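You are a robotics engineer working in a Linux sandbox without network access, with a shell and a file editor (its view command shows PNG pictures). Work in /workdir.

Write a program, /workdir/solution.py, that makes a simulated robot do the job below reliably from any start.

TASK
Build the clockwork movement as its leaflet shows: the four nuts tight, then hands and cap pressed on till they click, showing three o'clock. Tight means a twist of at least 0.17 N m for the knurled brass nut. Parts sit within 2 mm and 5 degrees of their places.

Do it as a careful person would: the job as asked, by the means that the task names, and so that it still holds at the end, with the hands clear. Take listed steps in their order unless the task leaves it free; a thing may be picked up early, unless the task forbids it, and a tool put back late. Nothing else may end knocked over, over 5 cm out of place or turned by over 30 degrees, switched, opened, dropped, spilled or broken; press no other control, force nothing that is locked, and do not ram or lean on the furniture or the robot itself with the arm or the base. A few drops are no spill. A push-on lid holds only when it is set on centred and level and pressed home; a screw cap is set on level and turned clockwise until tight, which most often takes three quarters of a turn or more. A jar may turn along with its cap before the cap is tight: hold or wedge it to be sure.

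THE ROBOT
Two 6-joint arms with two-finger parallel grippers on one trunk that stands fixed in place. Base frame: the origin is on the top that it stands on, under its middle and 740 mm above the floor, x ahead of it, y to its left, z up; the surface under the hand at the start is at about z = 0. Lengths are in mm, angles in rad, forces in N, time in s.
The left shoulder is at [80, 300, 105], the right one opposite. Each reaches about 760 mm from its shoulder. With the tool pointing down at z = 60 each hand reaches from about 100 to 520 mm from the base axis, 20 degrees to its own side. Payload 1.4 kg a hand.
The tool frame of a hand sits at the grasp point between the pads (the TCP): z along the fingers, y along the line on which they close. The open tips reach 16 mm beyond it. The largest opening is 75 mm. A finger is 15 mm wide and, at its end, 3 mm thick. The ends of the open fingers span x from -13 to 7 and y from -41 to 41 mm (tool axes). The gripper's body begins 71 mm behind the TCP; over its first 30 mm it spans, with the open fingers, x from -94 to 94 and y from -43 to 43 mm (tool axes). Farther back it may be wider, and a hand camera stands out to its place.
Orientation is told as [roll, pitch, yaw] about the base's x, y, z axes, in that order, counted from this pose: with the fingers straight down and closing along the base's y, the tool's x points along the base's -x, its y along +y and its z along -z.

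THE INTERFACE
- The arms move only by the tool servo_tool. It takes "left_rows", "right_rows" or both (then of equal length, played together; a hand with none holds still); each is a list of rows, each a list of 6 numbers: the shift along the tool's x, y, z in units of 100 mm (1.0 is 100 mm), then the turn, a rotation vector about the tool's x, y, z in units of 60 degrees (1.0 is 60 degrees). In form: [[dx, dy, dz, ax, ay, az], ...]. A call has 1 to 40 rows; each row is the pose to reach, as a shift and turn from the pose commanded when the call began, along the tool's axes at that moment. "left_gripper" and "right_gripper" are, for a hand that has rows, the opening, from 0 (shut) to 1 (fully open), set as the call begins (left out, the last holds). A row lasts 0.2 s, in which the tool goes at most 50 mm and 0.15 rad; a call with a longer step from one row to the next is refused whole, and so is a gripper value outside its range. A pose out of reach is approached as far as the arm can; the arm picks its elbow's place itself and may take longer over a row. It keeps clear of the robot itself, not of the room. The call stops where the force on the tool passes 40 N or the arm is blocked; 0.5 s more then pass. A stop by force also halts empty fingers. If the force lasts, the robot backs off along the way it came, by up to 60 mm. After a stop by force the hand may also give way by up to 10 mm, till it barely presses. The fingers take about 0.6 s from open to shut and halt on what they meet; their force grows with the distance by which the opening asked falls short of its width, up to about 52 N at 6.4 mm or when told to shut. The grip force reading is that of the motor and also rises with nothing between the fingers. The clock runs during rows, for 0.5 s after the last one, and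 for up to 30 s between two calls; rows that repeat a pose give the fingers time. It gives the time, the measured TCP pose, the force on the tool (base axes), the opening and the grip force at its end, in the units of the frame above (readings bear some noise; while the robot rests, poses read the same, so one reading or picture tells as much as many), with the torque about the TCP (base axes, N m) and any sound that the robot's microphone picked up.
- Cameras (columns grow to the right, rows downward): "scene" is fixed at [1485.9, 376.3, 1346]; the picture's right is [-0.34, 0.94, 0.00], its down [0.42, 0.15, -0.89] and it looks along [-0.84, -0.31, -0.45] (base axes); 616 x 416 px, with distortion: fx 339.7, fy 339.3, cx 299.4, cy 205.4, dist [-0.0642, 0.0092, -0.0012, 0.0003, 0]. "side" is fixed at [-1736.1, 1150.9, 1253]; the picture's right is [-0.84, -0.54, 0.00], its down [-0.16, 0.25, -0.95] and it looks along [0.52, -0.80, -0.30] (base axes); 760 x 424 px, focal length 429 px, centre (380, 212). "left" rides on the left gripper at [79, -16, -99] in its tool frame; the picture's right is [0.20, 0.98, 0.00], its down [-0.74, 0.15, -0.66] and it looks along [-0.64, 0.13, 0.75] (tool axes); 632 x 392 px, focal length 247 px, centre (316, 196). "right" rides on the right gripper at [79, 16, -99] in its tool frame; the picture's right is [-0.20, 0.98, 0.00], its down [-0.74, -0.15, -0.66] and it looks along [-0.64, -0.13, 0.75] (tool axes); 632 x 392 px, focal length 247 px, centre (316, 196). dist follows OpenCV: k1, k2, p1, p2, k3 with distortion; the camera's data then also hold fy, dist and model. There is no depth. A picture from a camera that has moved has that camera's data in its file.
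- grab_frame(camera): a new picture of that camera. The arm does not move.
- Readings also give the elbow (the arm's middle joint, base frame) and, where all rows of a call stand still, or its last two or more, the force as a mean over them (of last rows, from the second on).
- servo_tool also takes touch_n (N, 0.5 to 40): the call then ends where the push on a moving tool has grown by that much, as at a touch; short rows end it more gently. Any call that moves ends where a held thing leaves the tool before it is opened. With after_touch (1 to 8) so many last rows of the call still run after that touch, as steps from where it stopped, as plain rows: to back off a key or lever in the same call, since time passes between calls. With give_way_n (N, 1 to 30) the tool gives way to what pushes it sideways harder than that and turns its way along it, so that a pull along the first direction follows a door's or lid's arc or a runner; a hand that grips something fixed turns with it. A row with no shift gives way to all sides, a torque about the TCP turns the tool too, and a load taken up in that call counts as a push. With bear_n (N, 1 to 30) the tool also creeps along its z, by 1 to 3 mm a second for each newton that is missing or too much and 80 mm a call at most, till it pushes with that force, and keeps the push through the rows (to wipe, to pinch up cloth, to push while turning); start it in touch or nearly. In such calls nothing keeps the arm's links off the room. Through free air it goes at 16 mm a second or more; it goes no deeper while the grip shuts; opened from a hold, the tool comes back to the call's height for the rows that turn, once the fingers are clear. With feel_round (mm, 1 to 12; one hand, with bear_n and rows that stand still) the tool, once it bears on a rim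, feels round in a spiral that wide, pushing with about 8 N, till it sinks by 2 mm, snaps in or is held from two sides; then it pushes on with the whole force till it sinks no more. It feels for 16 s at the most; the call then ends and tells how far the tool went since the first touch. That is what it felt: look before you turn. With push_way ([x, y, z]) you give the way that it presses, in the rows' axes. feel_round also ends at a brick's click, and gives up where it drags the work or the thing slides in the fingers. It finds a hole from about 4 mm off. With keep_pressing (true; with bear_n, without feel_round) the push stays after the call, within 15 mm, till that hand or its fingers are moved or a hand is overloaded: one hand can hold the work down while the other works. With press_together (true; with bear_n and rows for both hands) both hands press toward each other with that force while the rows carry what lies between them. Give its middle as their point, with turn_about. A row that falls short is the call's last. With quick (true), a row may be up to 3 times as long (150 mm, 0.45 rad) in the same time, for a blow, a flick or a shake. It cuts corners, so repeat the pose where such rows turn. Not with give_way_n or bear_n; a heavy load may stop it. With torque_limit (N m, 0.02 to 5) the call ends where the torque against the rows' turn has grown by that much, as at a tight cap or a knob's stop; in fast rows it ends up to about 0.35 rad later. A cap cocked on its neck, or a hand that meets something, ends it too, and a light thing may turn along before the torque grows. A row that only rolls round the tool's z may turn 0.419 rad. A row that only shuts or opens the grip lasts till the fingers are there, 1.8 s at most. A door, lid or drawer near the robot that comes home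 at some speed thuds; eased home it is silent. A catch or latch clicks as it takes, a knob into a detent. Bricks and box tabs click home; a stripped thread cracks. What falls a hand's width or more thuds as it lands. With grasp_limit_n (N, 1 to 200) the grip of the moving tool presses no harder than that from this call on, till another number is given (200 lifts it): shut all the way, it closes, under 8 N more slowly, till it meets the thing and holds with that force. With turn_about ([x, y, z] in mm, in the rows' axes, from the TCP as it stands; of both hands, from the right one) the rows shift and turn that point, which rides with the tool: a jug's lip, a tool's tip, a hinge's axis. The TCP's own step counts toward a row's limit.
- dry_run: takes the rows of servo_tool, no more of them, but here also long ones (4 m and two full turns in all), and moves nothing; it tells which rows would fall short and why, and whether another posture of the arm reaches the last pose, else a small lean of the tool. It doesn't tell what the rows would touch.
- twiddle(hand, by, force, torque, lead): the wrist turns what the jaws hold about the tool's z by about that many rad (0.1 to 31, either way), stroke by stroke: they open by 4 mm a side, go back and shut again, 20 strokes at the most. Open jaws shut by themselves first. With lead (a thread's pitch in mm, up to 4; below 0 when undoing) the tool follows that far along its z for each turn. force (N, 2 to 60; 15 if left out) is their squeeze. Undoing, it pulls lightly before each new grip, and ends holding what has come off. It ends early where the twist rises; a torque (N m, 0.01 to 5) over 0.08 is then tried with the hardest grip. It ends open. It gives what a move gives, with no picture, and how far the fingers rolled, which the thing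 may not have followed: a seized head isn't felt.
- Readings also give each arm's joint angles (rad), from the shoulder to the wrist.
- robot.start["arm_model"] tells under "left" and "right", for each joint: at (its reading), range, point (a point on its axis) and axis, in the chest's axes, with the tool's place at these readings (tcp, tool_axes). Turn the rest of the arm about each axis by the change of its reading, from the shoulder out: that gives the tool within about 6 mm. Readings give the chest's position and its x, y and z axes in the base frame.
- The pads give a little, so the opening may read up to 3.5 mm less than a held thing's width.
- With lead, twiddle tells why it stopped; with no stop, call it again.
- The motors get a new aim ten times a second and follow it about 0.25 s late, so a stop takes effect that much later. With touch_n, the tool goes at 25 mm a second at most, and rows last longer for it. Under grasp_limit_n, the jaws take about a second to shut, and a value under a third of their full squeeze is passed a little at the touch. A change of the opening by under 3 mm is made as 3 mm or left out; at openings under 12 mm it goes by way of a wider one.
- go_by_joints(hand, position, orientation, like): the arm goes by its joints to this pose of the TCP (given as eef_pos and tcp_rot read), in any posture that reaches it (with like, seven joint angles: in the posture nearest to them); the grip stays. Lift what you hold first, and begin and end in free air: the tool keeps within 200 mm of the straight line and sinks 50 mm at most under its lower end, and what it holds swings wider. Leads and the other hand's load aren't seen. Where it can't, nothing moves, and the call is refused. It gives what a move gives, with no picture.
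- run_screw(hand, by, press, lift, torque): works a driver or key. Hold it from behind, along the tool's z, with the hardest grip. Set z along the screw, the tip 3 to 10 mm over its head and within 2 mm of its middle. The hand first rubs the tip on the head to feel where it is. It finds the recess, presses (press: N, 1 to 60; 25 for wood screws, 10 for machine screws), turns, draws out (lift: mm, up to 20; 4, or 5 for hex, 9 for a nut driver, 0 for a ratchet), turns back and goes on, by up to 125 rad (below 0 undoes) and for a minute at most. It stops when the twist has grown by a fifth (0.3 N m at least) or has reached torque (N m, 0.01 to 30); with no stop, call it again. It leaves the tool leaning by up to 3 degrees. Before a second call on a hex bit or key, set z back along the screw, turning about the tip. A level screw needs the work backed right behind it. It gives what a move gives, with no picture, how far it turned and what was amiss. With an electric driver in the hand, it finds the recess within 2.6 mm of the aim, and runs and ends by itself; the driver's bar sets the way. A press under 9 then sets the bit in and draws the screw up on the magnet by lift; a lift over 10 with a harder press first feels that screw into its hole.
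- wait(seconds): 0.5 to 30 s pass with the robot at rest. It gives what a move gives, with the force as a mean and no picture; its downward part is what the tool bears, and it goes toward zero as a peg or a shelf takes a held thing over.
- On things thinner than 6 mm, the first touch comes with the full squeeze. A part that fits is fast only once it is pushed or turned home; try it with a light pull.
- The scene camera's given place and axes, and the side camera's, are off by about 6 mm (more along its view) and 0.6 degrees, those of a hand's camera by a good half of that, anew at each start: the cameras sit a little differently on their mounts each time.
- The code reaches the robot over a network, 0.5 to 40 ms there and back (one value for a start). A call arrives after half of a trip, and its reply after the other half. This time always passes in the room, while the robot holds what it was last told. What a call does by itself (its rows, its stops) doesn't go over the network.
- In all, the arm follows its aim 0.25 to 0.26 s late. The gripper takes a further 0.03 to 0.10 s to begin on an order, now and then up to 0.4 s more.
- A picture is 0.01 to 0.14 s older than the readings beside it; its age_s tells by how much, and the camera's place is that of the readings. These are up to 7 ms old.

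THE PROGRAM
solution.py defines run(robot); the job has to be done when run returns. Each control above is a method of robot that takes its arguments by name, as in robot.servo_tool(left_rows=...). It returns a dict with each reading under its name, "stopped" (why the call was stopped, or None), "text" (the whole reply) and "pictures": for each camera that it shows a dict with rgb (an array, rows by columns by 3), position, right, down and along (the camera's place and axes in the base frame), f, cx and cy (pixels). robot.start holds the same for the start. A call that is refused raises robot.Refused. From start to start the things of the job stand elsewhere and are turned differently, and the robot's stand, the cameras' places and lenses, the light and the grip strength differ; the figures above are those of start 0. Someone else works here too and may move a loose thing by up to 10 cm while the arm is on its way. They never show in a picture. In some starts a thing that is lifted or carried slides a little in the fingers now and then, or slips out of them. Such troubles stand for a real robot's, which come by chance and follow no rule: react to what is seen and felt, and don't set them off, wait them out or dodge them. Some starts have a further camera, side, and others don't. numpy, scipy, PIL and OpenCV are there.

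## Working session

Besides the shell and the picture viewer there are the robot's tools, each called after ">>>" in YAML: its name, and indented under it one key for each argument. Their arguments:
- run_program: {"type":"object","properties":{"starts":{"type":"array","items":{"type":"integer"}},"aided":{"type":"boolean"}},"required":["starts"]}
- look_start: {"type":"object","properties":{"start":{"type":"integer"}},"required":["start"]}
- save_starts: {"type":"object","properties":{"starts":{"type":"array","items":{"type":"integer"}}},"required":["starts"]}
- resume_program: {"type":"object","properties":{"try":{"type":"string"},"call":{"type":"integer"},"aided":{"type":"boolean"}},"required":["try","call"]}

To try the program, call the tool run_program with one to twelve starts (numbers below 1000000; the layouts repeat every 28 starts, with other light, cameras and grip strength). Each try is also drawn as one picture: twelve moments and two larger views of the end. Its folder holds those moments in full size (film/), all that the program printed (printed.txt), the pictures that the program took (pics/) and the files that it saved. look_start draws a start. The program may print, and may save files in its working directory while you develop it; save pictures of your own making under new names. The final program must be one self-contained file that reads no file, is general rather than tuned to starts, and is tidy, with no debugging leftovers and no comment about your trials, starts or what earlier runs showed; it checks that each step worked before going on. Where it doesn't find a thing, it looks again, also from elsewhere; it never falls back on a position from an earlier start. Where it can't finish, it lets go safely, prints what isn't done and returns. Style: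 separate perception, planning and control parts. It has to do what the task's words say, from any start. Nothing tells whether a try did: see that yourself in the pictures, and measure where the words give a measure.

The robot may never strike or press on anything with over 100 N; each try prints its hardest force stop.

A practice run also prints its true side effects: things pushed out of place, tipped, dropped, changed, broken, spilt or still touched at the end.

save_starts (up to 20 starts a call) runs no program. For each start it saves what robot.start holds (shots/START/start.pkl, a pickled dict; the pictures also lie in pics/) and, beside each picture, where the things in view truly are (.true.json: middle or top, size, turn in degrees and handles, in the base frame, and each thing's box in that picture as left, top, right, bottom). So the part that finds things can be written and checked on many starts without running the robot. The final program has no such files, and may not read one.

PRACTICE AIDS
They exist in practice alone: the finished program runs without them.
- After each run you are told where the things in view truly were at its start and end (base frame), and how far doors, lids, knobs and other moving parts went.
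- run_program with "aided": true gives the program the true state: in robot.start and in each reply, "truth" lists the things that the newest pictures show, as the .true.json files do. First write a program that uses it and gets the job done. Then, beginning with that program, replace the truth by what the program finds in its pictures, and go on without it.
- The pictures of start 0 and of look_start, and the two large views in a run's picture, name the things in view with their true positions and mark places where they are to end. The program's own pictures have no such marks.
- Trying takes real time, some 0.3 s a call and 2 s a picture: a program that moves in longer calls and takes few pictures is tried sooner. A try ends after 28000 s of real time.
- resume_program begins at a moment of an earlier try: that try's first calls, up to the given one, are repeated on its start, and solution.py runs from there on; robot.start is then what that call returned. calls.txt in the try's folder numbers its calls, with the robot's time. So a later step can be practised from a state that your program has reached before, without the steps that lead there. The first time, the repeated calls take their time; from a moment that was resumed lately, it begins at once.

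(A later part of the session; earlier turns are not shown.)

View /tmp/a.jpg

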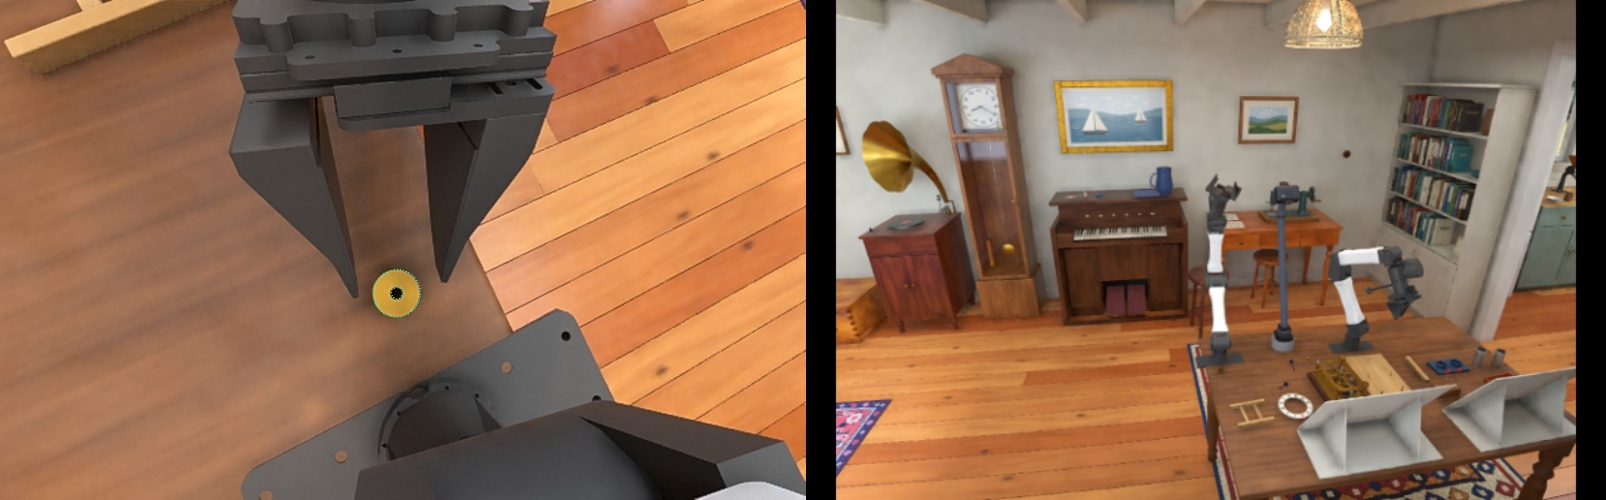

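```bash
cd /workdir/dev; wc -l src/*; cat src/00_head.py src/30_arm.py
```

```text
    92 src/00_head.py
   142 src/10_shape.py
   201 src/15_parts.py
   226 src/20_fit.py
    83 src/30_arm.py
   154 src/35_world.py
   238 src/40_scene.py
   322 src/45_plan.py
   210 src/50_hand.py
   465 src/60_job.py
  2133 total
"""Builds the clockwork movement with two soft arms and their hand cameras.

Perception fits edge models of the parts to the hand cameras' pictures and, from the
same fits, learns how far each arm truly is from its readings. Planning picks grips
and paths that the arms can reach. Control moves in closed loop and seats each part
by feel. Lengths are in mm, angles in rad, forces in N; poses are 4 x 4 matrices.
"""
from collections import Counter
from contextlib import suppress
from dataclasses import dataclass, field, replace
from functools import lru_cache
from itertools import islice

import cv2
import numpy as np
from scipy.spatial import ConvexHull
from scipy.spatial.transform import Rotation

# =============================================================================
# Geometry
# =============================================================================

X, Y, Z = np.eye(3)
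TOOL_DOWN = np.diag([-1.0, 1.0, -1.0])


def unit(v):
    return v / np.maximum(np.linalg.norm(v, axis=-1, keepdims=True), 1e-12)


def skew(v):
    return np.array([[0, -v[2], v[1]], [v[2], 0, -v[0]], [-v[1], v[0], 0]])


def turn(rotvec):
    angle = np.linalg.norm(rotvec)
    k = skew(rotvec / max(angle, 1e-12))
    return np.eye(3) + np.sin(angle) * k + (1 - np.cos(angle)) * k @ k


def rotvec(matrix):
    return cv2.Rodrigues(np.ascontiguousarray(matrix))[0].ravel()


def wrap(angle, period=2 * np.pi):
    return (angle + period / 2) % period - period / 2


def pose(position=(0, 0, 0), rotation=np.eye(3)):
    result = np.eye(4)
    result[:3, :3], result[:3, 3] = rotation, position
    return result


def flat(x, y, z, yaw=0.0):
    return pose((x, y, z), turn(Z * yaw))


def inverse(frame):
    return pose(-frame[:3, :3].T @ frame[:3, 3], frame[:3, :3].T)


def carry(frame, points):
    return np.asarray(points, float) @ frame[:3, :3].T + frame[:3, 3]


def nudged(frame, twist):
    """The pose shifted by twist[:3] and turned about its own origin by twist[3:]."""
    return pose(frame[:3, 3] + twist[:3], turn(twist[3:]) @ frame[:3, :3])


def shifted(frame, shift):
    return pose(frame[:3, 3] + shift, frame[:3, :3])


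def twist_between(start, end):
    return np.r_[end[:3, 3] - start[:3, 3], rotvec(end[:3, :3] @ start[:3, :3].T)]


def yaw_of(frame):
    return np.arctan2(frame[1, 0] - frame[0, 1], frame[0, 0] + frame[1, 1])


def tilt_of(frame):
    return np.arccos(np.clip(frame[2, 2], -1, 1))


def spread(shift, angle):
    """Covariance of a twist from its standard deviations (one or three of each)."""
    return np.diag(np.r_[np.broadcast_to(shift, 3), np.broadcast_to(angle, 3)] ** 2)


# =============================================================================
# The arms' linkage
# =============================================================================

class Linkage:
    """An arm as the robot's own model gives it. Works on many postures at once."""

    TURNING = [0, 1, 3, 4, 5, 6]
    MASSES = np.array([1.3, 0.9, 0.46, 0.35, 0.7])
    STRAIGHT_ELBOW = 0.42    # near it, the elbow's travel adds little reach and counts less
    WORTH = np.array([1, 1, 1 / 3, 1, 1, 1])

    def __init__(self, start, side):
        model, chest = start["arm_model"][side], np.array(start["chest position"])
        self.at = np.array(model["at"])[self.TURNING]
        self.low, self.high = np.array(model["range"])[self.TURNING].T
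        self.low[2] = max(self.low[2], self.STRAIGHT_ELBOW)
        self.points = np.array(model["point"])[self.TURNING] + chest
        self.axes = unit(np.array(model["axis"])[self.TURNING])
        axes = Rotation.from_matrix(np.transpose(model["tool_axes"])).as_matrix()
        self.tool = pose(np.array(model["tcp"]) + chest, axes)
        self.base = self.points[0, :2]

    def chain(self, joints):
        """The tool's pose, and a point on and the direction of each joint's axis."""
        angles = (np.asarray(joints) - self.at)[..., None, None]
        frame = np.broadcast_to(np.eye(4), angles.shape[:-3] + (4, 4))
        points, axes = [], []
        for k, (point, axis) in enumerate(zip(self.points, self.axes)):
            points.append(frame[..., :3, :3] @ point + frame[..., :3, 3])
            axes.append(frame[..., :3, :3] @ axis)
            cross, angle = skew(axis), angles[..., k, :, :]
            change = np.sin(angle) * cross + (1 - np.cos(angle)) * (cross @ cross)
            step = np.zeros(frame.shape)
            step[..., :3, :3], step[..., :3, 3] = change, -change @ point
            frame = frame + frame @ step
        return frame @ self.tool, np.stack(points, -2), np.stack(axes, -2)

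    def tool_at(self, joints):
        return self.chain(joints)[0]

    def motion(self, joints):
        """The tool's pose and its twist per unit of each joint (in columns)."""
        tool, points, axes = self.chain(joints)
        swing = np.cross(axes, tool[..., None, :3, 3] - points)
        return tool, np.swapaxes(np.concatenate([swing, axes], -1), -1, -2)

    def solve(self, targets, seed=None, bias=0.0):
        """Joints for these tool poses and how far, biased or not, they are inside their ranges."""
        targets = np.asarray(targets)
        joints = np.array(np.broadcast_to(self.guess(targets) if seed is None else seed,
                                          targets.shape[:-2] + (6,)))
        scale = np.array([300.0] * 3 + [1.0] * 3)
        for _ in range(25):
            tool, motion = self.motion(joints)
            twist = np.cross(tool[..., :3, :3], targets[..., :3, :3], axis=-2).sum(-1) / 2
            error = np.concatenate([targets[..., :3, 3] - tool[..., :3, 3], twist], -1) / scale
            if np.abs(error).max() < 1e-6:
                break
            motion = motion / scale[:, None]
            back = np.swapaxes(motion, -1, -2)
            step = np.linalg.solve(back @ motion + 1e-4 * np.eye(6), back @ error[..., None])[..., 0]
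            joints += step * np.minimum(1, 0.4 / (np.abs(step).max(-1, keepdims=True) + 1e-12))
        margin = np.minimum((joints - self.low + np.minimum(bias, 0)) * self.WORTH,
                            self.high - joints - np.maximum(bias, 0)).min(-1)
        return joints, np.where(np.abs(error).max(-1) < 1e-3, margin, -1.0)

    def guess(self, targets):
        offset = targets[..., :2, 3] - self.base
        bearing = np.arctan2(offset[..., 1], offset[..., 0])
        heading = np.arctan2(-targets[..., 0, 1], targets[..., 1, 1])
        joints = np.zeros(targets.shape[:-2] + (6,)) + (0, 0.3, 1.5, 1.1, np.pi / 2, 0)
        joints[..., 0] = bearing * self.axes[0, 2]
        joints[..., 5] = wrap(heading - bearing) * np.sign(self.axes[5, 2])
        return joints

    def loads(self, joints):
        """Rough torques (N m) of the arm's own weight on its joints."""
        tool, points, axes = self.chain(joints)
        middles = np.r_[(points[1:4] + points[2:5]) / 2, [points[5], carry(tool, (8, 0, -90))]]
        weights = -9.81e-3 * self.MASSES[:, None] * Z
        return np.array([0] + [np.cross(middles[k - 1:] - points[k], weights[k - 1:]).sum(0) @ axes[k]
                               for k in range(1, 6)])
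```

```bash
cd /workdir/dev; cat src/45_plan.py
```

```text
# =============================================================================
# Planning: places, grips and routes
# =============================================================================

WHEEL_LEVEL, FRAME_LEVEL, DIAL_LEVEL = 22.3, 77.0, 80.4
NUT_LOOSE, NUT_TIGHT, NUT_GRIP_LEVEL = 86.0, 80.5, 85.8
HOUR_LEVEL, MINUTE_LEVEL, CAP_LEVEL = 91.6, 100.5, 109.0
JAW_PLAY = 15.0
PRESSED, AIMED = (HOUR_HAND, MINUTE_HAND, CAP), (ANCHOR, HOUR_HAND, MINUTE_HAND)

RAISED = np.array([0, 0.3, 1.35, 1.3, 1.57, 0])
PARK = np.array([-0.45, -0.5, 1.7, 1.45, 1.57, 0])
LOOKOUTS = {"left": [(0.35, -0.35, 1.9, 1.4, 1.45, 0.2), (0.5, -0.3, 1.85, 1.2, 1.3, 1.25),
                     (0.15, 0.2, 1.35, 1.4, 1.2, 0.65), (-0.15, -0.05, 1.75, 1.05, 1.2, 0.75)],
            "right": [(0.05, -0.3, 1.85, 1.35, 1.6, 0), (0.2, -0.4, 1.95, 1.3, 1.6, -1.45),
                      (-0.25, -0.6, 2.2, 1.0, 1.1, 1.05), (0.9, -0.1, 1.6, 1.4, 1.65, -0.15),
                      (0.55, -0.1, 1.8, 1.4, 1.2, 1.5), (0.85, 0.05, 1.7, 1.05, 1.25, 1.7)]}


@dataclass(eq=False)
class Step:
    """One step of the leaflet: how a part is held and where on the back plate it goes."""
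    kind: Kind
    holds: list          # the left hand's fingertip points and headings in the part's frame
    width: float         # of the part between the pads
    lift: float          # frees it from what it waits on
    seats: list          # its like poses on the back plate
    gates: tuple         # heights of the pin tips that it has to pass, from the top
    grip: object = None  # the grip that was last used for it
    fast: bool = False   # whether it is screwed tight or has clicked
    refits: int = 0      # how often it has been set right on its pin
    tried: list = field(default_factory=list)    # hands and poses with which it was reached for

    @property
    def entry(self):
        return self.gates[0] - self.seats[0][2, 3]

    @property
    def approach(self):
        """How high over its place the part arrives; a wheel's rim is then above the arbor."""
        rim_clear = ARBOR_TOP + 11 - self.kind.face - WHEEL_LEVEL if self.kind in TRAIN else 0
        return max(self.entry + 12, rim_clear)

    @property
    def slack(self):
        """How high over its place the part may stay when it is only set on."""
        return 5.0 if self.kind in PRESSED else 2.0


def on_axis(height, headings=np.arange(24) * np.pi / 12):
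    return [(Z * height, heading) for heading in headings]


def like_seats(kind, at, height, yaw=0.0):
    count = kind.symmetry or 8
    return [flat(*at, height, yaw + k * 2 * np.pi / count) for k in range(count)]


def leaflet():
    steps = [Step(kind, on_axis(max(36, kind.face + 4.5)), 11.7, 32,
                  like_seats(kind, PINS[kind.name], WHEEL_LEVEL),
                  (PIN_TOP if any(PINS[kind.name]) else ARBOR_TOP,)) for kind in TRAIN]
    steps.append(Step(FRONT_PLATE, on_axis(5.2), 19.6, 25,
                      like_seats(FRONT_PLATE, (0, 0), FRAME_LEVEL), (ARBOR_TOP, STUD_TOP)))
    steps += [Step(NUT, on_axis(3.0), 23.5, 22, like_seats(NUT, STUDS[k], NUT_LOOSE), (STUD_TOP,))
              for k in (0, 3, 1, 2)]
    across_ring = [(np.r_[polar(51.8, angle), 3.5], angle + side * np.pi / 2)
                   for angle in np.radians(np.arange(15, 346, 15)) for side in (1, -1)]
    steps.append(Step(DIAL, across_ring, 19.5, 22, [flat(0, 0, DIAL_LEVEL)], (FRAME_LEVEL + 10,)))
    pointer_in_view = on_axis(3.2, np.radians(np.arange(68, 293, 14)))
    steps.append(Step(HOUR_HAND, pointer_in_view, 14.2, 22,
                      [flat(0, 0, HOUR_LEVEL, -np.pi / 2)], (ARBOR_TOP,)))
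    steps.append(Step(MINUTE_HAND, pointer_in_view, 12.4, 22,
                      [flat(0, 0, MINUTE_LEVEL)], (ARBOR_TOP,)))
    steps.append(Step(CAP, on_axis(2.5), 13.0, 22, like_seats(CAP, (0, 0), CAP_LEVEL), (ARBOR_TOP,)))
    return steps


def tool_pose(point, heading, tilt):
    """A tool with its fingertips at a point, leaning toward its heading by the tilt."""
    rotation = turn(Z * heading) @ turn(-Y * tilt) @ TOOL_DOWN
    return pose(point - rotation @ (4 * np.sin(tilt) - 1, 0, TIP), rotation)


def box(x, y, z):
    return np.array([(a, b, c) for a in x for b in y for c in z], float)


@lru_cache
def gripper_solids(side, opening):
    """The corners and the face planes of the convex pieces of a gripper and its camera."""
    pieces = [box((-94, 20), (-46, 46), (-130, -71)),
              box((20, 98), (-40, 4) if side == "left" else (-4, 40), (-124, -82)),
              box((-64, 14), (-opening / 2 - 26, opening / 2 + 26), (-71, -52))]
    for finger in (1, -1):
        tip, knee, root = finger_corners(opening, finger)
        pieces += [np.r_[tip + (0, 0, TIP - FINGER[0][0]), knee], np.r_[knee, root]]
    planes = [np.unique(ConvexHull(piece).equations.round(5), axis=0) for piece in pieces]
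    return np.concatenate(pieces), planes


def clearance(hand, tools, opening, obstacles):
    """How far a gripper at these poses, with what it holds, keeps off some balls."""
    corners, planes = gripper_solids(hand.side, round(opening))
    gaps = []
    for tool in tools:
        points = carry(inverse(tool), obstacles[:, :3])
        near = np.linalg.norm(points - (0, 0, -60), axis=1) < 150 + obstacles[:, 3]
        gap = 50.0
        for faces in planes:
            outside = (points[near] @ faces[:, :3].T + faces[:, 3]).max(1) - obstacles[near, 3]
            gap = outside.min(initial=gap)
        if hand.held:
            kind, points = hand.held.kind, carry(inverse(hand.held.local), points)
            near = np.linalg.norm(points, axis=1) < kind.bulk + 25 + obstacles[:, 3]
            gap = (kind.shape.distance(points[near]) - obstacles[near, 3]).min(initial=gap)
        gaps.append(min(gap, carry(tool, corners)[:, 2].min() + 10))
    return np.array(gaps)


def chain_of_balls(corners, radius):
    points = np.concatenate([np.linspace(a, b, 2 + int(np.linalg.norm(np.subtract(b, a)) / 25))
                             for a, b in zip(corners, corners[1:])])
    return np.c_[points, np.full(len(points), radius)]


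def longest_run(flags):
    """The slice of the longest unbroken run of true values."""
    changes = np.flatnonzero(np.diff(np.r_[0, flags, 0])).reshape(-1, 2)
    return slice(*max(changes, key=np.ptp, default=(0, 0)))


def between(postures, pace):
    """Postures along straight lines in the joints, at most this far apart."""
    return np.concatenate([np.linspace(a, b, 2 + int(np.abs(b - a).max() / pace))[1:]
                           for a, b in zip(postures, postures[1:])])


def raised(hand, joints, height):
    """A posture with the tool so much higher, leaning outward as little as it can."""
    tool = hand.linkage.tool_at(joints)
    outward = np.r_[unit(tool[:2, 3] - hand.linkage.base), 0]
    postures, margins = hand.solve([nudged(tool, np.r_[Z * height, np.cross(outward, Z) * lean])
                                    for lean in np.arange(0, 0.9, 0.07)], joints)
    return postures[np.argmax(np.minimum(margins, 0.04))]


def halfway(hand, start, end):
    """A posture between two others, with the tool on the straight line between theirs."""
    middle = (start + end) / 2
    tools = hand.linkage.tool_at([start, end, middle])
    posture, margin = hand.solve(pose(tools[:2, :3, 3].mean(0), tools[2, :3, :3]), middle)
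    return posture if margin > 0.02 else middle


@dataclass
class Grip:
    hand: object
    part: Body
    tool: np.ndarray     # the tool's pose in the part's frame
    base: Body           # what takes the part; None for the table
    seat: np.ndarray     # the part's pose on the base
    score: float
    origin: np.ndarray   # where the part waited

    def place(self):
        return self.base.frame @ self.seat if self.base else self.seat

    def offset(self):
        """The part's twist from its place."""
        return twist_between(self.place(), self.part.frame)

    def over_place(self, height, yaw=0.0):
        """The tool's pose that holds the part so high over its place, and so turned."""
        return self.place() @ flat(0, 0, height, yaw) @ inverse(self.part.local)


class Planner:
    """Finds tool poses and routes that the arms reach and that keep off other things."""

    def __init__(self, scene, hands):
        self.scene, self.hands = scene, hands
        self.fixtures = [chain_of_balls([(0, 0, 0), (0, 0, 25)], 55),
                         chain_of_balls([(0, 0, 50), (-30, 0, 400)], 32)]
        for x, y in (hand.linkage.base for hand in hands):
            self.fixtures += [chain_of_balls([(x + 4, y - 77, 39), (x + 4, y + 77, 39)], 36),
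                              chain_of_balls([(x + 28, y - 92, 0), (x + 28, y + 92, 0)], 9),
                              [(x + 2, y, 106, 56)]]

    def fence_off_leaflet(self):
        """The leaflet leans somewhere behind the kit, so the arms stay out of there."""
        points = np.concatenate([carry(part.frame, part.kind.skin) for part in self.scene.known
                                 if part.kind not in SMALL_PARTS])
        middle = self.scene.plate.frame[1, 3]
        foot = points[np.abs(points[:, 1] - middle) < 240, 0].max() + 20
        self.fixtures += [chain_of_balls([(foot + 22, y, 0), (foot + 142, y, 265)], 20)
                          for y in middle + np.arange(-225, 226, 25)]

    def obstacles(self, hand, without=()):
        """Balls (x, y, z, radius) that stand for the parts and the rest of the robot."""
        balls = [np.c_[carry(part.frame, part.kind.balls[:, :3]), part.kind.balls[:, 3]]
                 for part in self.scene.known if part not in without]
        for other in self.hands:
            if other is not hand:
                tool, joints, _ = other.linkage.chain(PARK)
                balls.append(chain_of_balls([*joints[1:], tool[:3, 3]], 45))
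                balls.append(chain_of_balls(carry(tool, [(-70, 0, -95), (70, 0, -95)]), 45))
        return np.concatenate(self.fixtures + balls)

    def routes(self, hand, goal, opening):
        """Lists of postures that lead to a goal past the things in between, the best first."""
        linkage, start = hand.linkage, hand.tool.true_joints()
        obstacles = self.obstacles(hand, [hand.held])
        ends = linkage.tool_at([start, goal])
        end_gaps = clearance(hand, ends, opening, obstacles)
        ups = [[end] + [raised(hand, end, height) for height in (20, 45, 75, 115)]
               for end in (start, goal)]
        tight = []
        for a, b, straight in sorted(np.ndindex(5, 5, 2), key=sum):
            middle = [halfway(hand, ups[0][a], ups[1][b])] * straight
            corners = [ups[0][a], *middle, ups[1][b], goal]
            tools, wanted = linkage.tool_at(between([start, *corners], 0.04)), 18.0
            for end, gap in zip(ends, end_gaps):
                aside = np.linalg.norm(tools[:, :2, 3] - end[:2, 3], axis=1)
                aside += 60 * np.linalg.norm(tools[:, :3, :3] - end[:3, :3], axis=(1, 2))
                wanted = np.minimum(wanted, gap - 2 + 0.2 * aside)
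            spare = (clearance(hand, tools, opening, obstacles) - wanted).min()
            self.spare = spare  #D
            if spare >= 0:
                yield corners
            else:
                tight.append((spare, corners))
        tight.sort(key=lambda route: -route[0])
        self.spare = tight[0][0] if tight else 0  #D
        yield from (corners for spare, corners in tight if spare > tight[0][0] - 4)

    def choose_grip(self, step, parts):
        """The best part, hand and grip for a step, or None.

        Where no grip suits both ends of the way, it is one that sets the part down
        on a free spot between the arms.
        """
        def best(base, seats):
            grips = [self.best_grip(hand, part, step, base, seats)
                     for hand in self.hands for part in parts]
            return max(filter(None, grips), key=lambda grip: grip.score, default=None)

        direct = best(self.scene.plate, step.seats)
        if step.kind.rest or direct and direct.score > 7:
            return direct
        aside = best(None, self.free_spots(step))
        return aside if aside and (not direct or aside.score > direct.score + 10) else direct

    def free_spots(self, step):
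        """Poses on the table, near its middle, where the part of a step has room."""
        spots = np.array([(x, y, 4) for x in range(170, 340, 20) for y in range(-200, 20, 20)])
        for part in self.scene.known:
            room = part.kind.shape.distance(carry(inverse(part.frame), spots))
            spots = spots[room > step.kind.radius + 24]
        spots = spots[np.argsort(np.linalg.norm(spots[:, :2] - (230, -50), axis=1))]
        yaws = [yaw_of(self.scene.plate.frame @ seat) for seat in step.seats]
        return [flat(x, y, 0, yaw + more) for x, y, _ in spots[:2] for yaw in yaws
                for more in ((-0.6, 0, 0.6) if len(yaws) == 1 else (0,))]

    def best_grip(self, hand, part, step, base, seats):
        mirror = 1 if hand.side == "left" else -1
        grips = np.array([tool_pose(point * (1, mirror, 1), heading * mirror, tilt)
                          for point, heading in step.holds for tilt in np.arange(-8, 10) * 0.08])
        places = [base.frame @ seat if base else seat for seat in seats]
        entry, obstacles = step.approach if base else step.lift, self.obstacles(hand, [part])

        def ease(frame, height, wanted):
            tools = frame @ grips[wanted]
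            joints, margin = hand.solve([tools, pose(Z * height) @ tools])
            result, margin = np.full(len(grips), -np.inf), margin.min(0)
            result[wanted] = np.where(margin > 0.02, 30 * np.minimum(margin, 0.14)
                                      - 0.8 * np.abs(joints[0, :, 5]), -np.inf)
            return result

        def room(frame, height, n):
            tools = [shifted(frame @ grips[n], Z * z) for z in np.linspace(0, height, 4)]
            gap = clearance(hand, tools, step.width + JAW_PLAY, obstacles).min()
            return min(gap, 9) + 3 * min(gap - 3, 0)

        taking = ease(part.frame, step.lift, np.ones(len(grips), bool))
        taking -= 9 * np.arccos(np.clip(-grips[:, 2, 2], -1, 1))
        for tool in (tool for other, tool in step.tried if other is hand):
            change = part.frame @ grips - tool
            near = np.linalg.norm(change[:, :3, 3], axis=1) < 20
            taking -= near * (1 + 9 * np.exp(-(change[:, :3, :3] ** 2).sum((1, 2)) / 0.15))
        if not seats or np.isinf(taking).all():
            return None
        bounds = np.array([taking + ease(place, entry, np.isfinite(taking)) for place in places])
        best, least, rooms = None, -np.inf, {}
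        for k, n in zip(*np.unravel_index(np.argsort(-bounds, axis=None), bounds.shape)):
            if bounds[k, n] + 9 <= least:
                break
            if n not in rooms:
                rooms[n] = room(part.frame, step.lift, n)
            if bounds[k, n] + rooms[n] > least:
                score = bounds[k, n] + min(rooms[n], room(places[k], entry, n))
                if score > least:
                    best, least = Grip(hand, part, grips[n], base, seats[k], score, part.frame), score
                    best.note = "%s %s room %.1f tilt %.2f score %.1f" % (hand.side, "" if base else "ASIDE", score - bounds[k, n], (n % 18 - 8) * 0.08, score) + " hd %.0f" % np.degrees(step.holds[n // 18][1])  #D
        return best

    def choose_stroke(self, part, point, opening):
        """The hand that best works round a point from above, its headings and its tilt."""
        options = []
        for hand in self.hands:
            offset = point[:2] - hand.linkage.base
            headings = np.arctan2(offset[1], offset[0]) + np.linspace(1.68, -1.68, 25)
            beneath = [part, self.scene.plate, *self.scene.of_kind(FRONT_PLATE)]
            obstacles = self.obstacles(hand, beneath)
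            for tilt in np.arange(0, 0.6, 0.08):
                tools = np.array([tool_pose(point, heading, tilt) for heading in headings])
                free = hand.solve([tools, pose(Z * 10) @ tools])[1].min(0) > 0.03
                free &= clearance(hand, tools, opening, obstacles) > 4
                run = headings[longest_run(free)]
                if len(run) and hand.solve(tool_pose(point + 26 * Z, run.mean(), tilt))[1] > 0.02:
                    options.append((len(run) - 14 * tilt, hand, run, tilt))
        return max(options, key=lambda option: option[0], default=(0, None, [], 0))[1:]
```

```bash
cd /workdir/dev; cat src/50_hand.py
```

```text
# =============================================================================
# Control: one arm with its gripper and camera
# =============================================================================

class Mishap(Exception):
    """Something went wrong that another attempt may mend."""


class Impasse(Exception):
    """The job cannot go on."""


class Hand:
    """Moves a tool to true poses. Its aim is kept as joints, in the readings' terms."""

    # Friction leaves the joints behind their aims by an amount that depends on the way
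    # they came, so a precise pose is always entered from above with this run-up.
    RUN_UP = np.array([12, 0, 0, 0, 20, 20]) * 1e-3
    RUN_UP_HEIGHT = 7.0
    STIFFNESS = np.array([80.0, 80.0, 80.0, 40.0, 10.0, 10.0])   # of the joints, N m / rad

    def __init__(self, robot, side, belief):
        self.robot, self.side = robot, side
        self.linkage = Linkage(robot.start, side)
        self.tool = Tool(belief, self.linkage)
        self.read(robot.start)
        self.lead = np.zeros(6)
        self.aim = self.tool.joints.copy()
        self.held, self.sounds = None, []
        data = robot.start["pictures"][side]
        camera = pose(data["position"], Rotation.from_matrix(
            np.c_[data["right"], data["down"], data["along"]]).as_matrix())
        mount = inverse(self.linkage.tool_at(self.tool.joints)) @ camera
        self.camera = Body(belief, None, mount, spread(3.2, 0.004), self.tool)

    def reading(self, name):
        return np.array(self.reply[f"{self.side}_{name}"])

    def read(self, reply):
        """Takes the joints from both their own readings and the tool's."""
        self.reply = reply
        rotation = Rotation.from_euler("xyz", self.reading("tcp_rot")).as_matrix() @ TOOL_DOWN
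        joints = self.reading("joint angles")[Linkage.TURNING]
        tool, motion = self.linkage.motion(joints)
        excess = twist_between(tool, pose(self.reading("eef_pos"), rotation))
        gain = motion.T @ np.linalg.inv(motion @ motion.T + spread(0.15, 1e-3) / 0.5e-3 ** 2)
        self.tool.follow(joints + gain @ excess)
        self.opening = float(self.reading("width"))

    def heard(self, *words):
        """Whether such a sound has come since the sounds were last cleared."""
        return any(word in sound for word in words for sound in self.sounds)

    @property
    def clicked(self):
        return self.heard("snap", "click")

    def call(self, control, **arguments):
        try:
            return getattr(self.robot, control)(**arguments)
        except self.robot.Refused as refusal:
            raise Mishap(f"the robot refused: {refusal}") from refusal

    def shoot(self):
        return Shot(self, self.call("grab_frame", camera=self.side)["pictures"][self.side])

    @property
    def posture(self):
        """The true joints that the arm is aimed at."""
        return self.aim - self.lead + self.tool.deviation(self.tool.loads)

    @property
    def goal(self):
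        return self.linkage.tool_at(self.posture)

    def aim_for(self, posture):
        return self.tool.as_read(posture) + self.lead

    def solve(self, targets, seed=None):
        """True joints for tool poses, and how far they and the aims keep inside their ranges."""
        return self.linkage.solve(targets, seed, self.aim - self.posture)

    def rows_for(self, aims):
        """The robot's rows; their rotation vectors grow on past half a turn."""
        tools, rows, last = self.linkage.tool_at([self.aim, *aims]), [], np.zeros(3)
        for step in inverse(tools[0]) @ tools[1:]:
            vector = rotvec(step[:3, :3])
            last = min(vector, vector - 2 * np.pi * unit(vector),
                       key=lambda way: np.linalg.norm(way - last))
            rows.append(np.r_[step[:3, 3] / 100, last * 3 / np.pi].tolist())
        return {f"{self.side}_rows": rows}

    def is_clear(self, postures):
        """Asks the robot whether the arm can go through these postures."""
        way = between([self.posture, *postures], 0.1)
        aims = [self.aim_for(posture) for posture in way[::-1 - len(way) // 40][::-1]]
        reply = self.call("dry_run", **self.rows_for(aims))
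        if "fall short" in reply["text"]: log("    dry", reply["text"][-170:])  #D
        return not any("fall short" in key for key in reply)

    def play(self, aims, opening=None, **options):
        """Sends rows of aims. Tells whether they ran to their end or met a limit asked for."""
        if opening is not None:
            options[f"{self.side}_gripper"] = float(np.clip(opening / FULL_OPENING, 0, 1))
        rows = [self.aim]
        for aim in np.clip(aims, self.linkage.low + 0.004, self.linkage.high - 0.004):
            step = twist_between(*self.linkage.tool_at([rows[-1], aim]))
            count = 1 + int(max(np.linalg.norm(step[:3]) / 45, np.linalg.norm(step[3:]) / 0.145))
            rows += [*np.linspace(rows[-1], aim, count + 1)[1:]]
        for first in range(1, len(rows), 40):
            path = np.array([self.aim, *rows[first:first + 40]])
            self.read(self.call("servo_tool", **self.rows_for(path[1:]), **options))
            if self.reply.get("heard"):
                self.sounds.append(str(self.reply["heard"]))
            stop = self.reply["stopped"]
            self.aim = self.aim_after_stop(path, stop) if stop else path[-1]
            stop = stop or next((key for key in self.reply if "of reach" in key), "")
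            note_call(self)  #D
            if "asked" in stop:
                return False
            if stop:
                raise Mishap(stop)
        return True

    def aim_after_stop(self, path, stop):
        """After a touch the aim lies on its path, abreast of the tool; else at the tool."""
        if "row's line" not in stop:
            return self.tool.joints.copy()
        aims = np.concatenate([np.linspace(a, b, 30) for a, b in zip(path, path[1:])])
        offsets = self.linkage.tool_at(aims)[:, :3, 3] - self.reading("eef_pos")
        return aims[np.linalg.norm(offsets, axis=1).argmin()]

    def follow(self, postures, speed=30.0, **options):
        """Goes through true postures, easing in and out; speed is in mm a row."""
        corners = np.array([self.posture, *postures])
        fine = np.concatenate([np.linspace(a, b, 12, endpoint=False)
                               for a, b in zip(corners, corners[1:])] + [corners[-1:]])
        tools = self.linkage.tool_at(fine)
        shifts = np.linalg.norm(np.diff(tools[:, :3, 3], axis=0), axis=1)
        turns = np.linalg.norm(np.diff(tools[:, :3, :3], axis=0), axis=(1, 2)) / np.sqrt(2)
        way = np.r_[0, np.cumsum(np.maximum(shifts / speed, turns / min(0.11, speed / 150)))]
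        count = int(np.ceil(1.2 * way[-1])) + 1
        share = np.arange(1, count + 1) / count
        marks = (share - 0.2 * np.sin(2 * np.pi * share) / (2 * np.pi)) * way[-1]
        steps = np.transpose([np.interp(marks, way, joint) for joint in fine.T])
        return self.play([self.aim_for(step) for step in [*steps, steps[-1]]], **options)

    def line_to(self, target, speed=12.0, **options):
        """Moves the tool straight to a true pose."""
        start = self.goal
        twist = twist_between(start, target)
        count = 1 + int(max(np.linalg.norm(twist[:3]) / 15, np.linalg.norm(twist[3:]) / 0.1))
        poses = [nudged(start, twist * k / count) for k in range(1, count + 1)]
        return self.follow(self.linkage.solve(poses, self.posture)[0], speed, **options)

    def rise(self, height, speed=12.0, **options):
        return self.line_to(shifted(self.goal, Z * height), speed, **options)

    def sweep(self, tools, pause=0, **options):
        """Goes through true poses, one a row, after a pause for the fingers."""
        aims = [self.aim_for(posture) for posture in self.linkage.solve(tools)[0]]
        return self.play([self.aim] * pause + aims, **options)

    def take_up_sag(self, share):
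        self.lead += share * (self.aim - self.tool.joints - self.lead)

    def settle(self, target, probe=(0, 0, TIP), tolerance=0.6):
        """Brings a point of the tool precisely to its place in a target pose."""
        (posture, above), margins = self.linkage.solve(
            [target, shifted(target, Z * self.RUN_UP_HEIGHT)], self.posture)
        if margins[0] < -0.01 or margins[1] < -0.1:
            raise Mishap("the arm cannot get there")
        run_up, lead = above - posture + self.RUN_UP, self.lead.copy()
        misses = []  #D
        for gain in (0.9, 0.6, 0.5, 0.5, 0.5, 0.0):
            aim = self.aim_for(posture)
            way = np.linspace(self.aim, aim + run_up, 2 + int(np.abs(aim - self.aim).max() / 0.04))
            self.play([*way[1:], *(aim + run_up * share for share in (1, 0.66, 0.33, 0, 0))])
            miss = carry(self.tool.frame, probe) - carry(target, probe)
            misses.append(miss.round(1))  #D
            if np.linalg.norm(miss[:2]) < tolerance and abs(miss[2]) < 2 * tolerance:
                break
            self.take_up_sag(gain)
        log("    settle", self.robot.n, *misses)  #D
        if np.linalg.norm(miss) > 7:
            self.lead = lead
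            raise Mishap("something holds the tool back")

    def press(self, probe, most, way):
        """Pushes down with a point of the tool, harder and harder, till something snaps in.

        The aim is set as far beyond the pose as each joint gives under such a push, so
        that the push is straight. It also ends at the most force (below 0: a pull) or
        after so much way.
        """
        tool, motion = self.linkage.motion(self.tool.true_joints())
        down = -(transport(tool[:3, 3], carry(tool, probe)) @ motion)[2]
        give = np.sign(most) * down / 1000 / self.STIFFNESS
        rest, count = self.tool.joints + self.lead, len(self.sounds)
        for force in np.arange(4, abs(most) + 1, 4):
            self.play([rest + give * (force - less) for less in (2.5, 1, 0, 0)])
            log("    push", self.robot.n, force, tw(twist_between(tool, self.tool.frame)), self.reading("contact_force"), self.opening)  #D
            if len(self.sounds) > count or abs(tool[2, 3] - self.tool.frame[2, 3]) > way:
                break
        for share in (0.3, 0.0):
            eased = self.tool.joints + self.lead + give * force * share
            self.play(np.linspace(self.aim, eased, 4)[1:])

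    def grip(self, opening, rows=3, **options):
        return self.play([self.aim] * rows, opening, **options)
```

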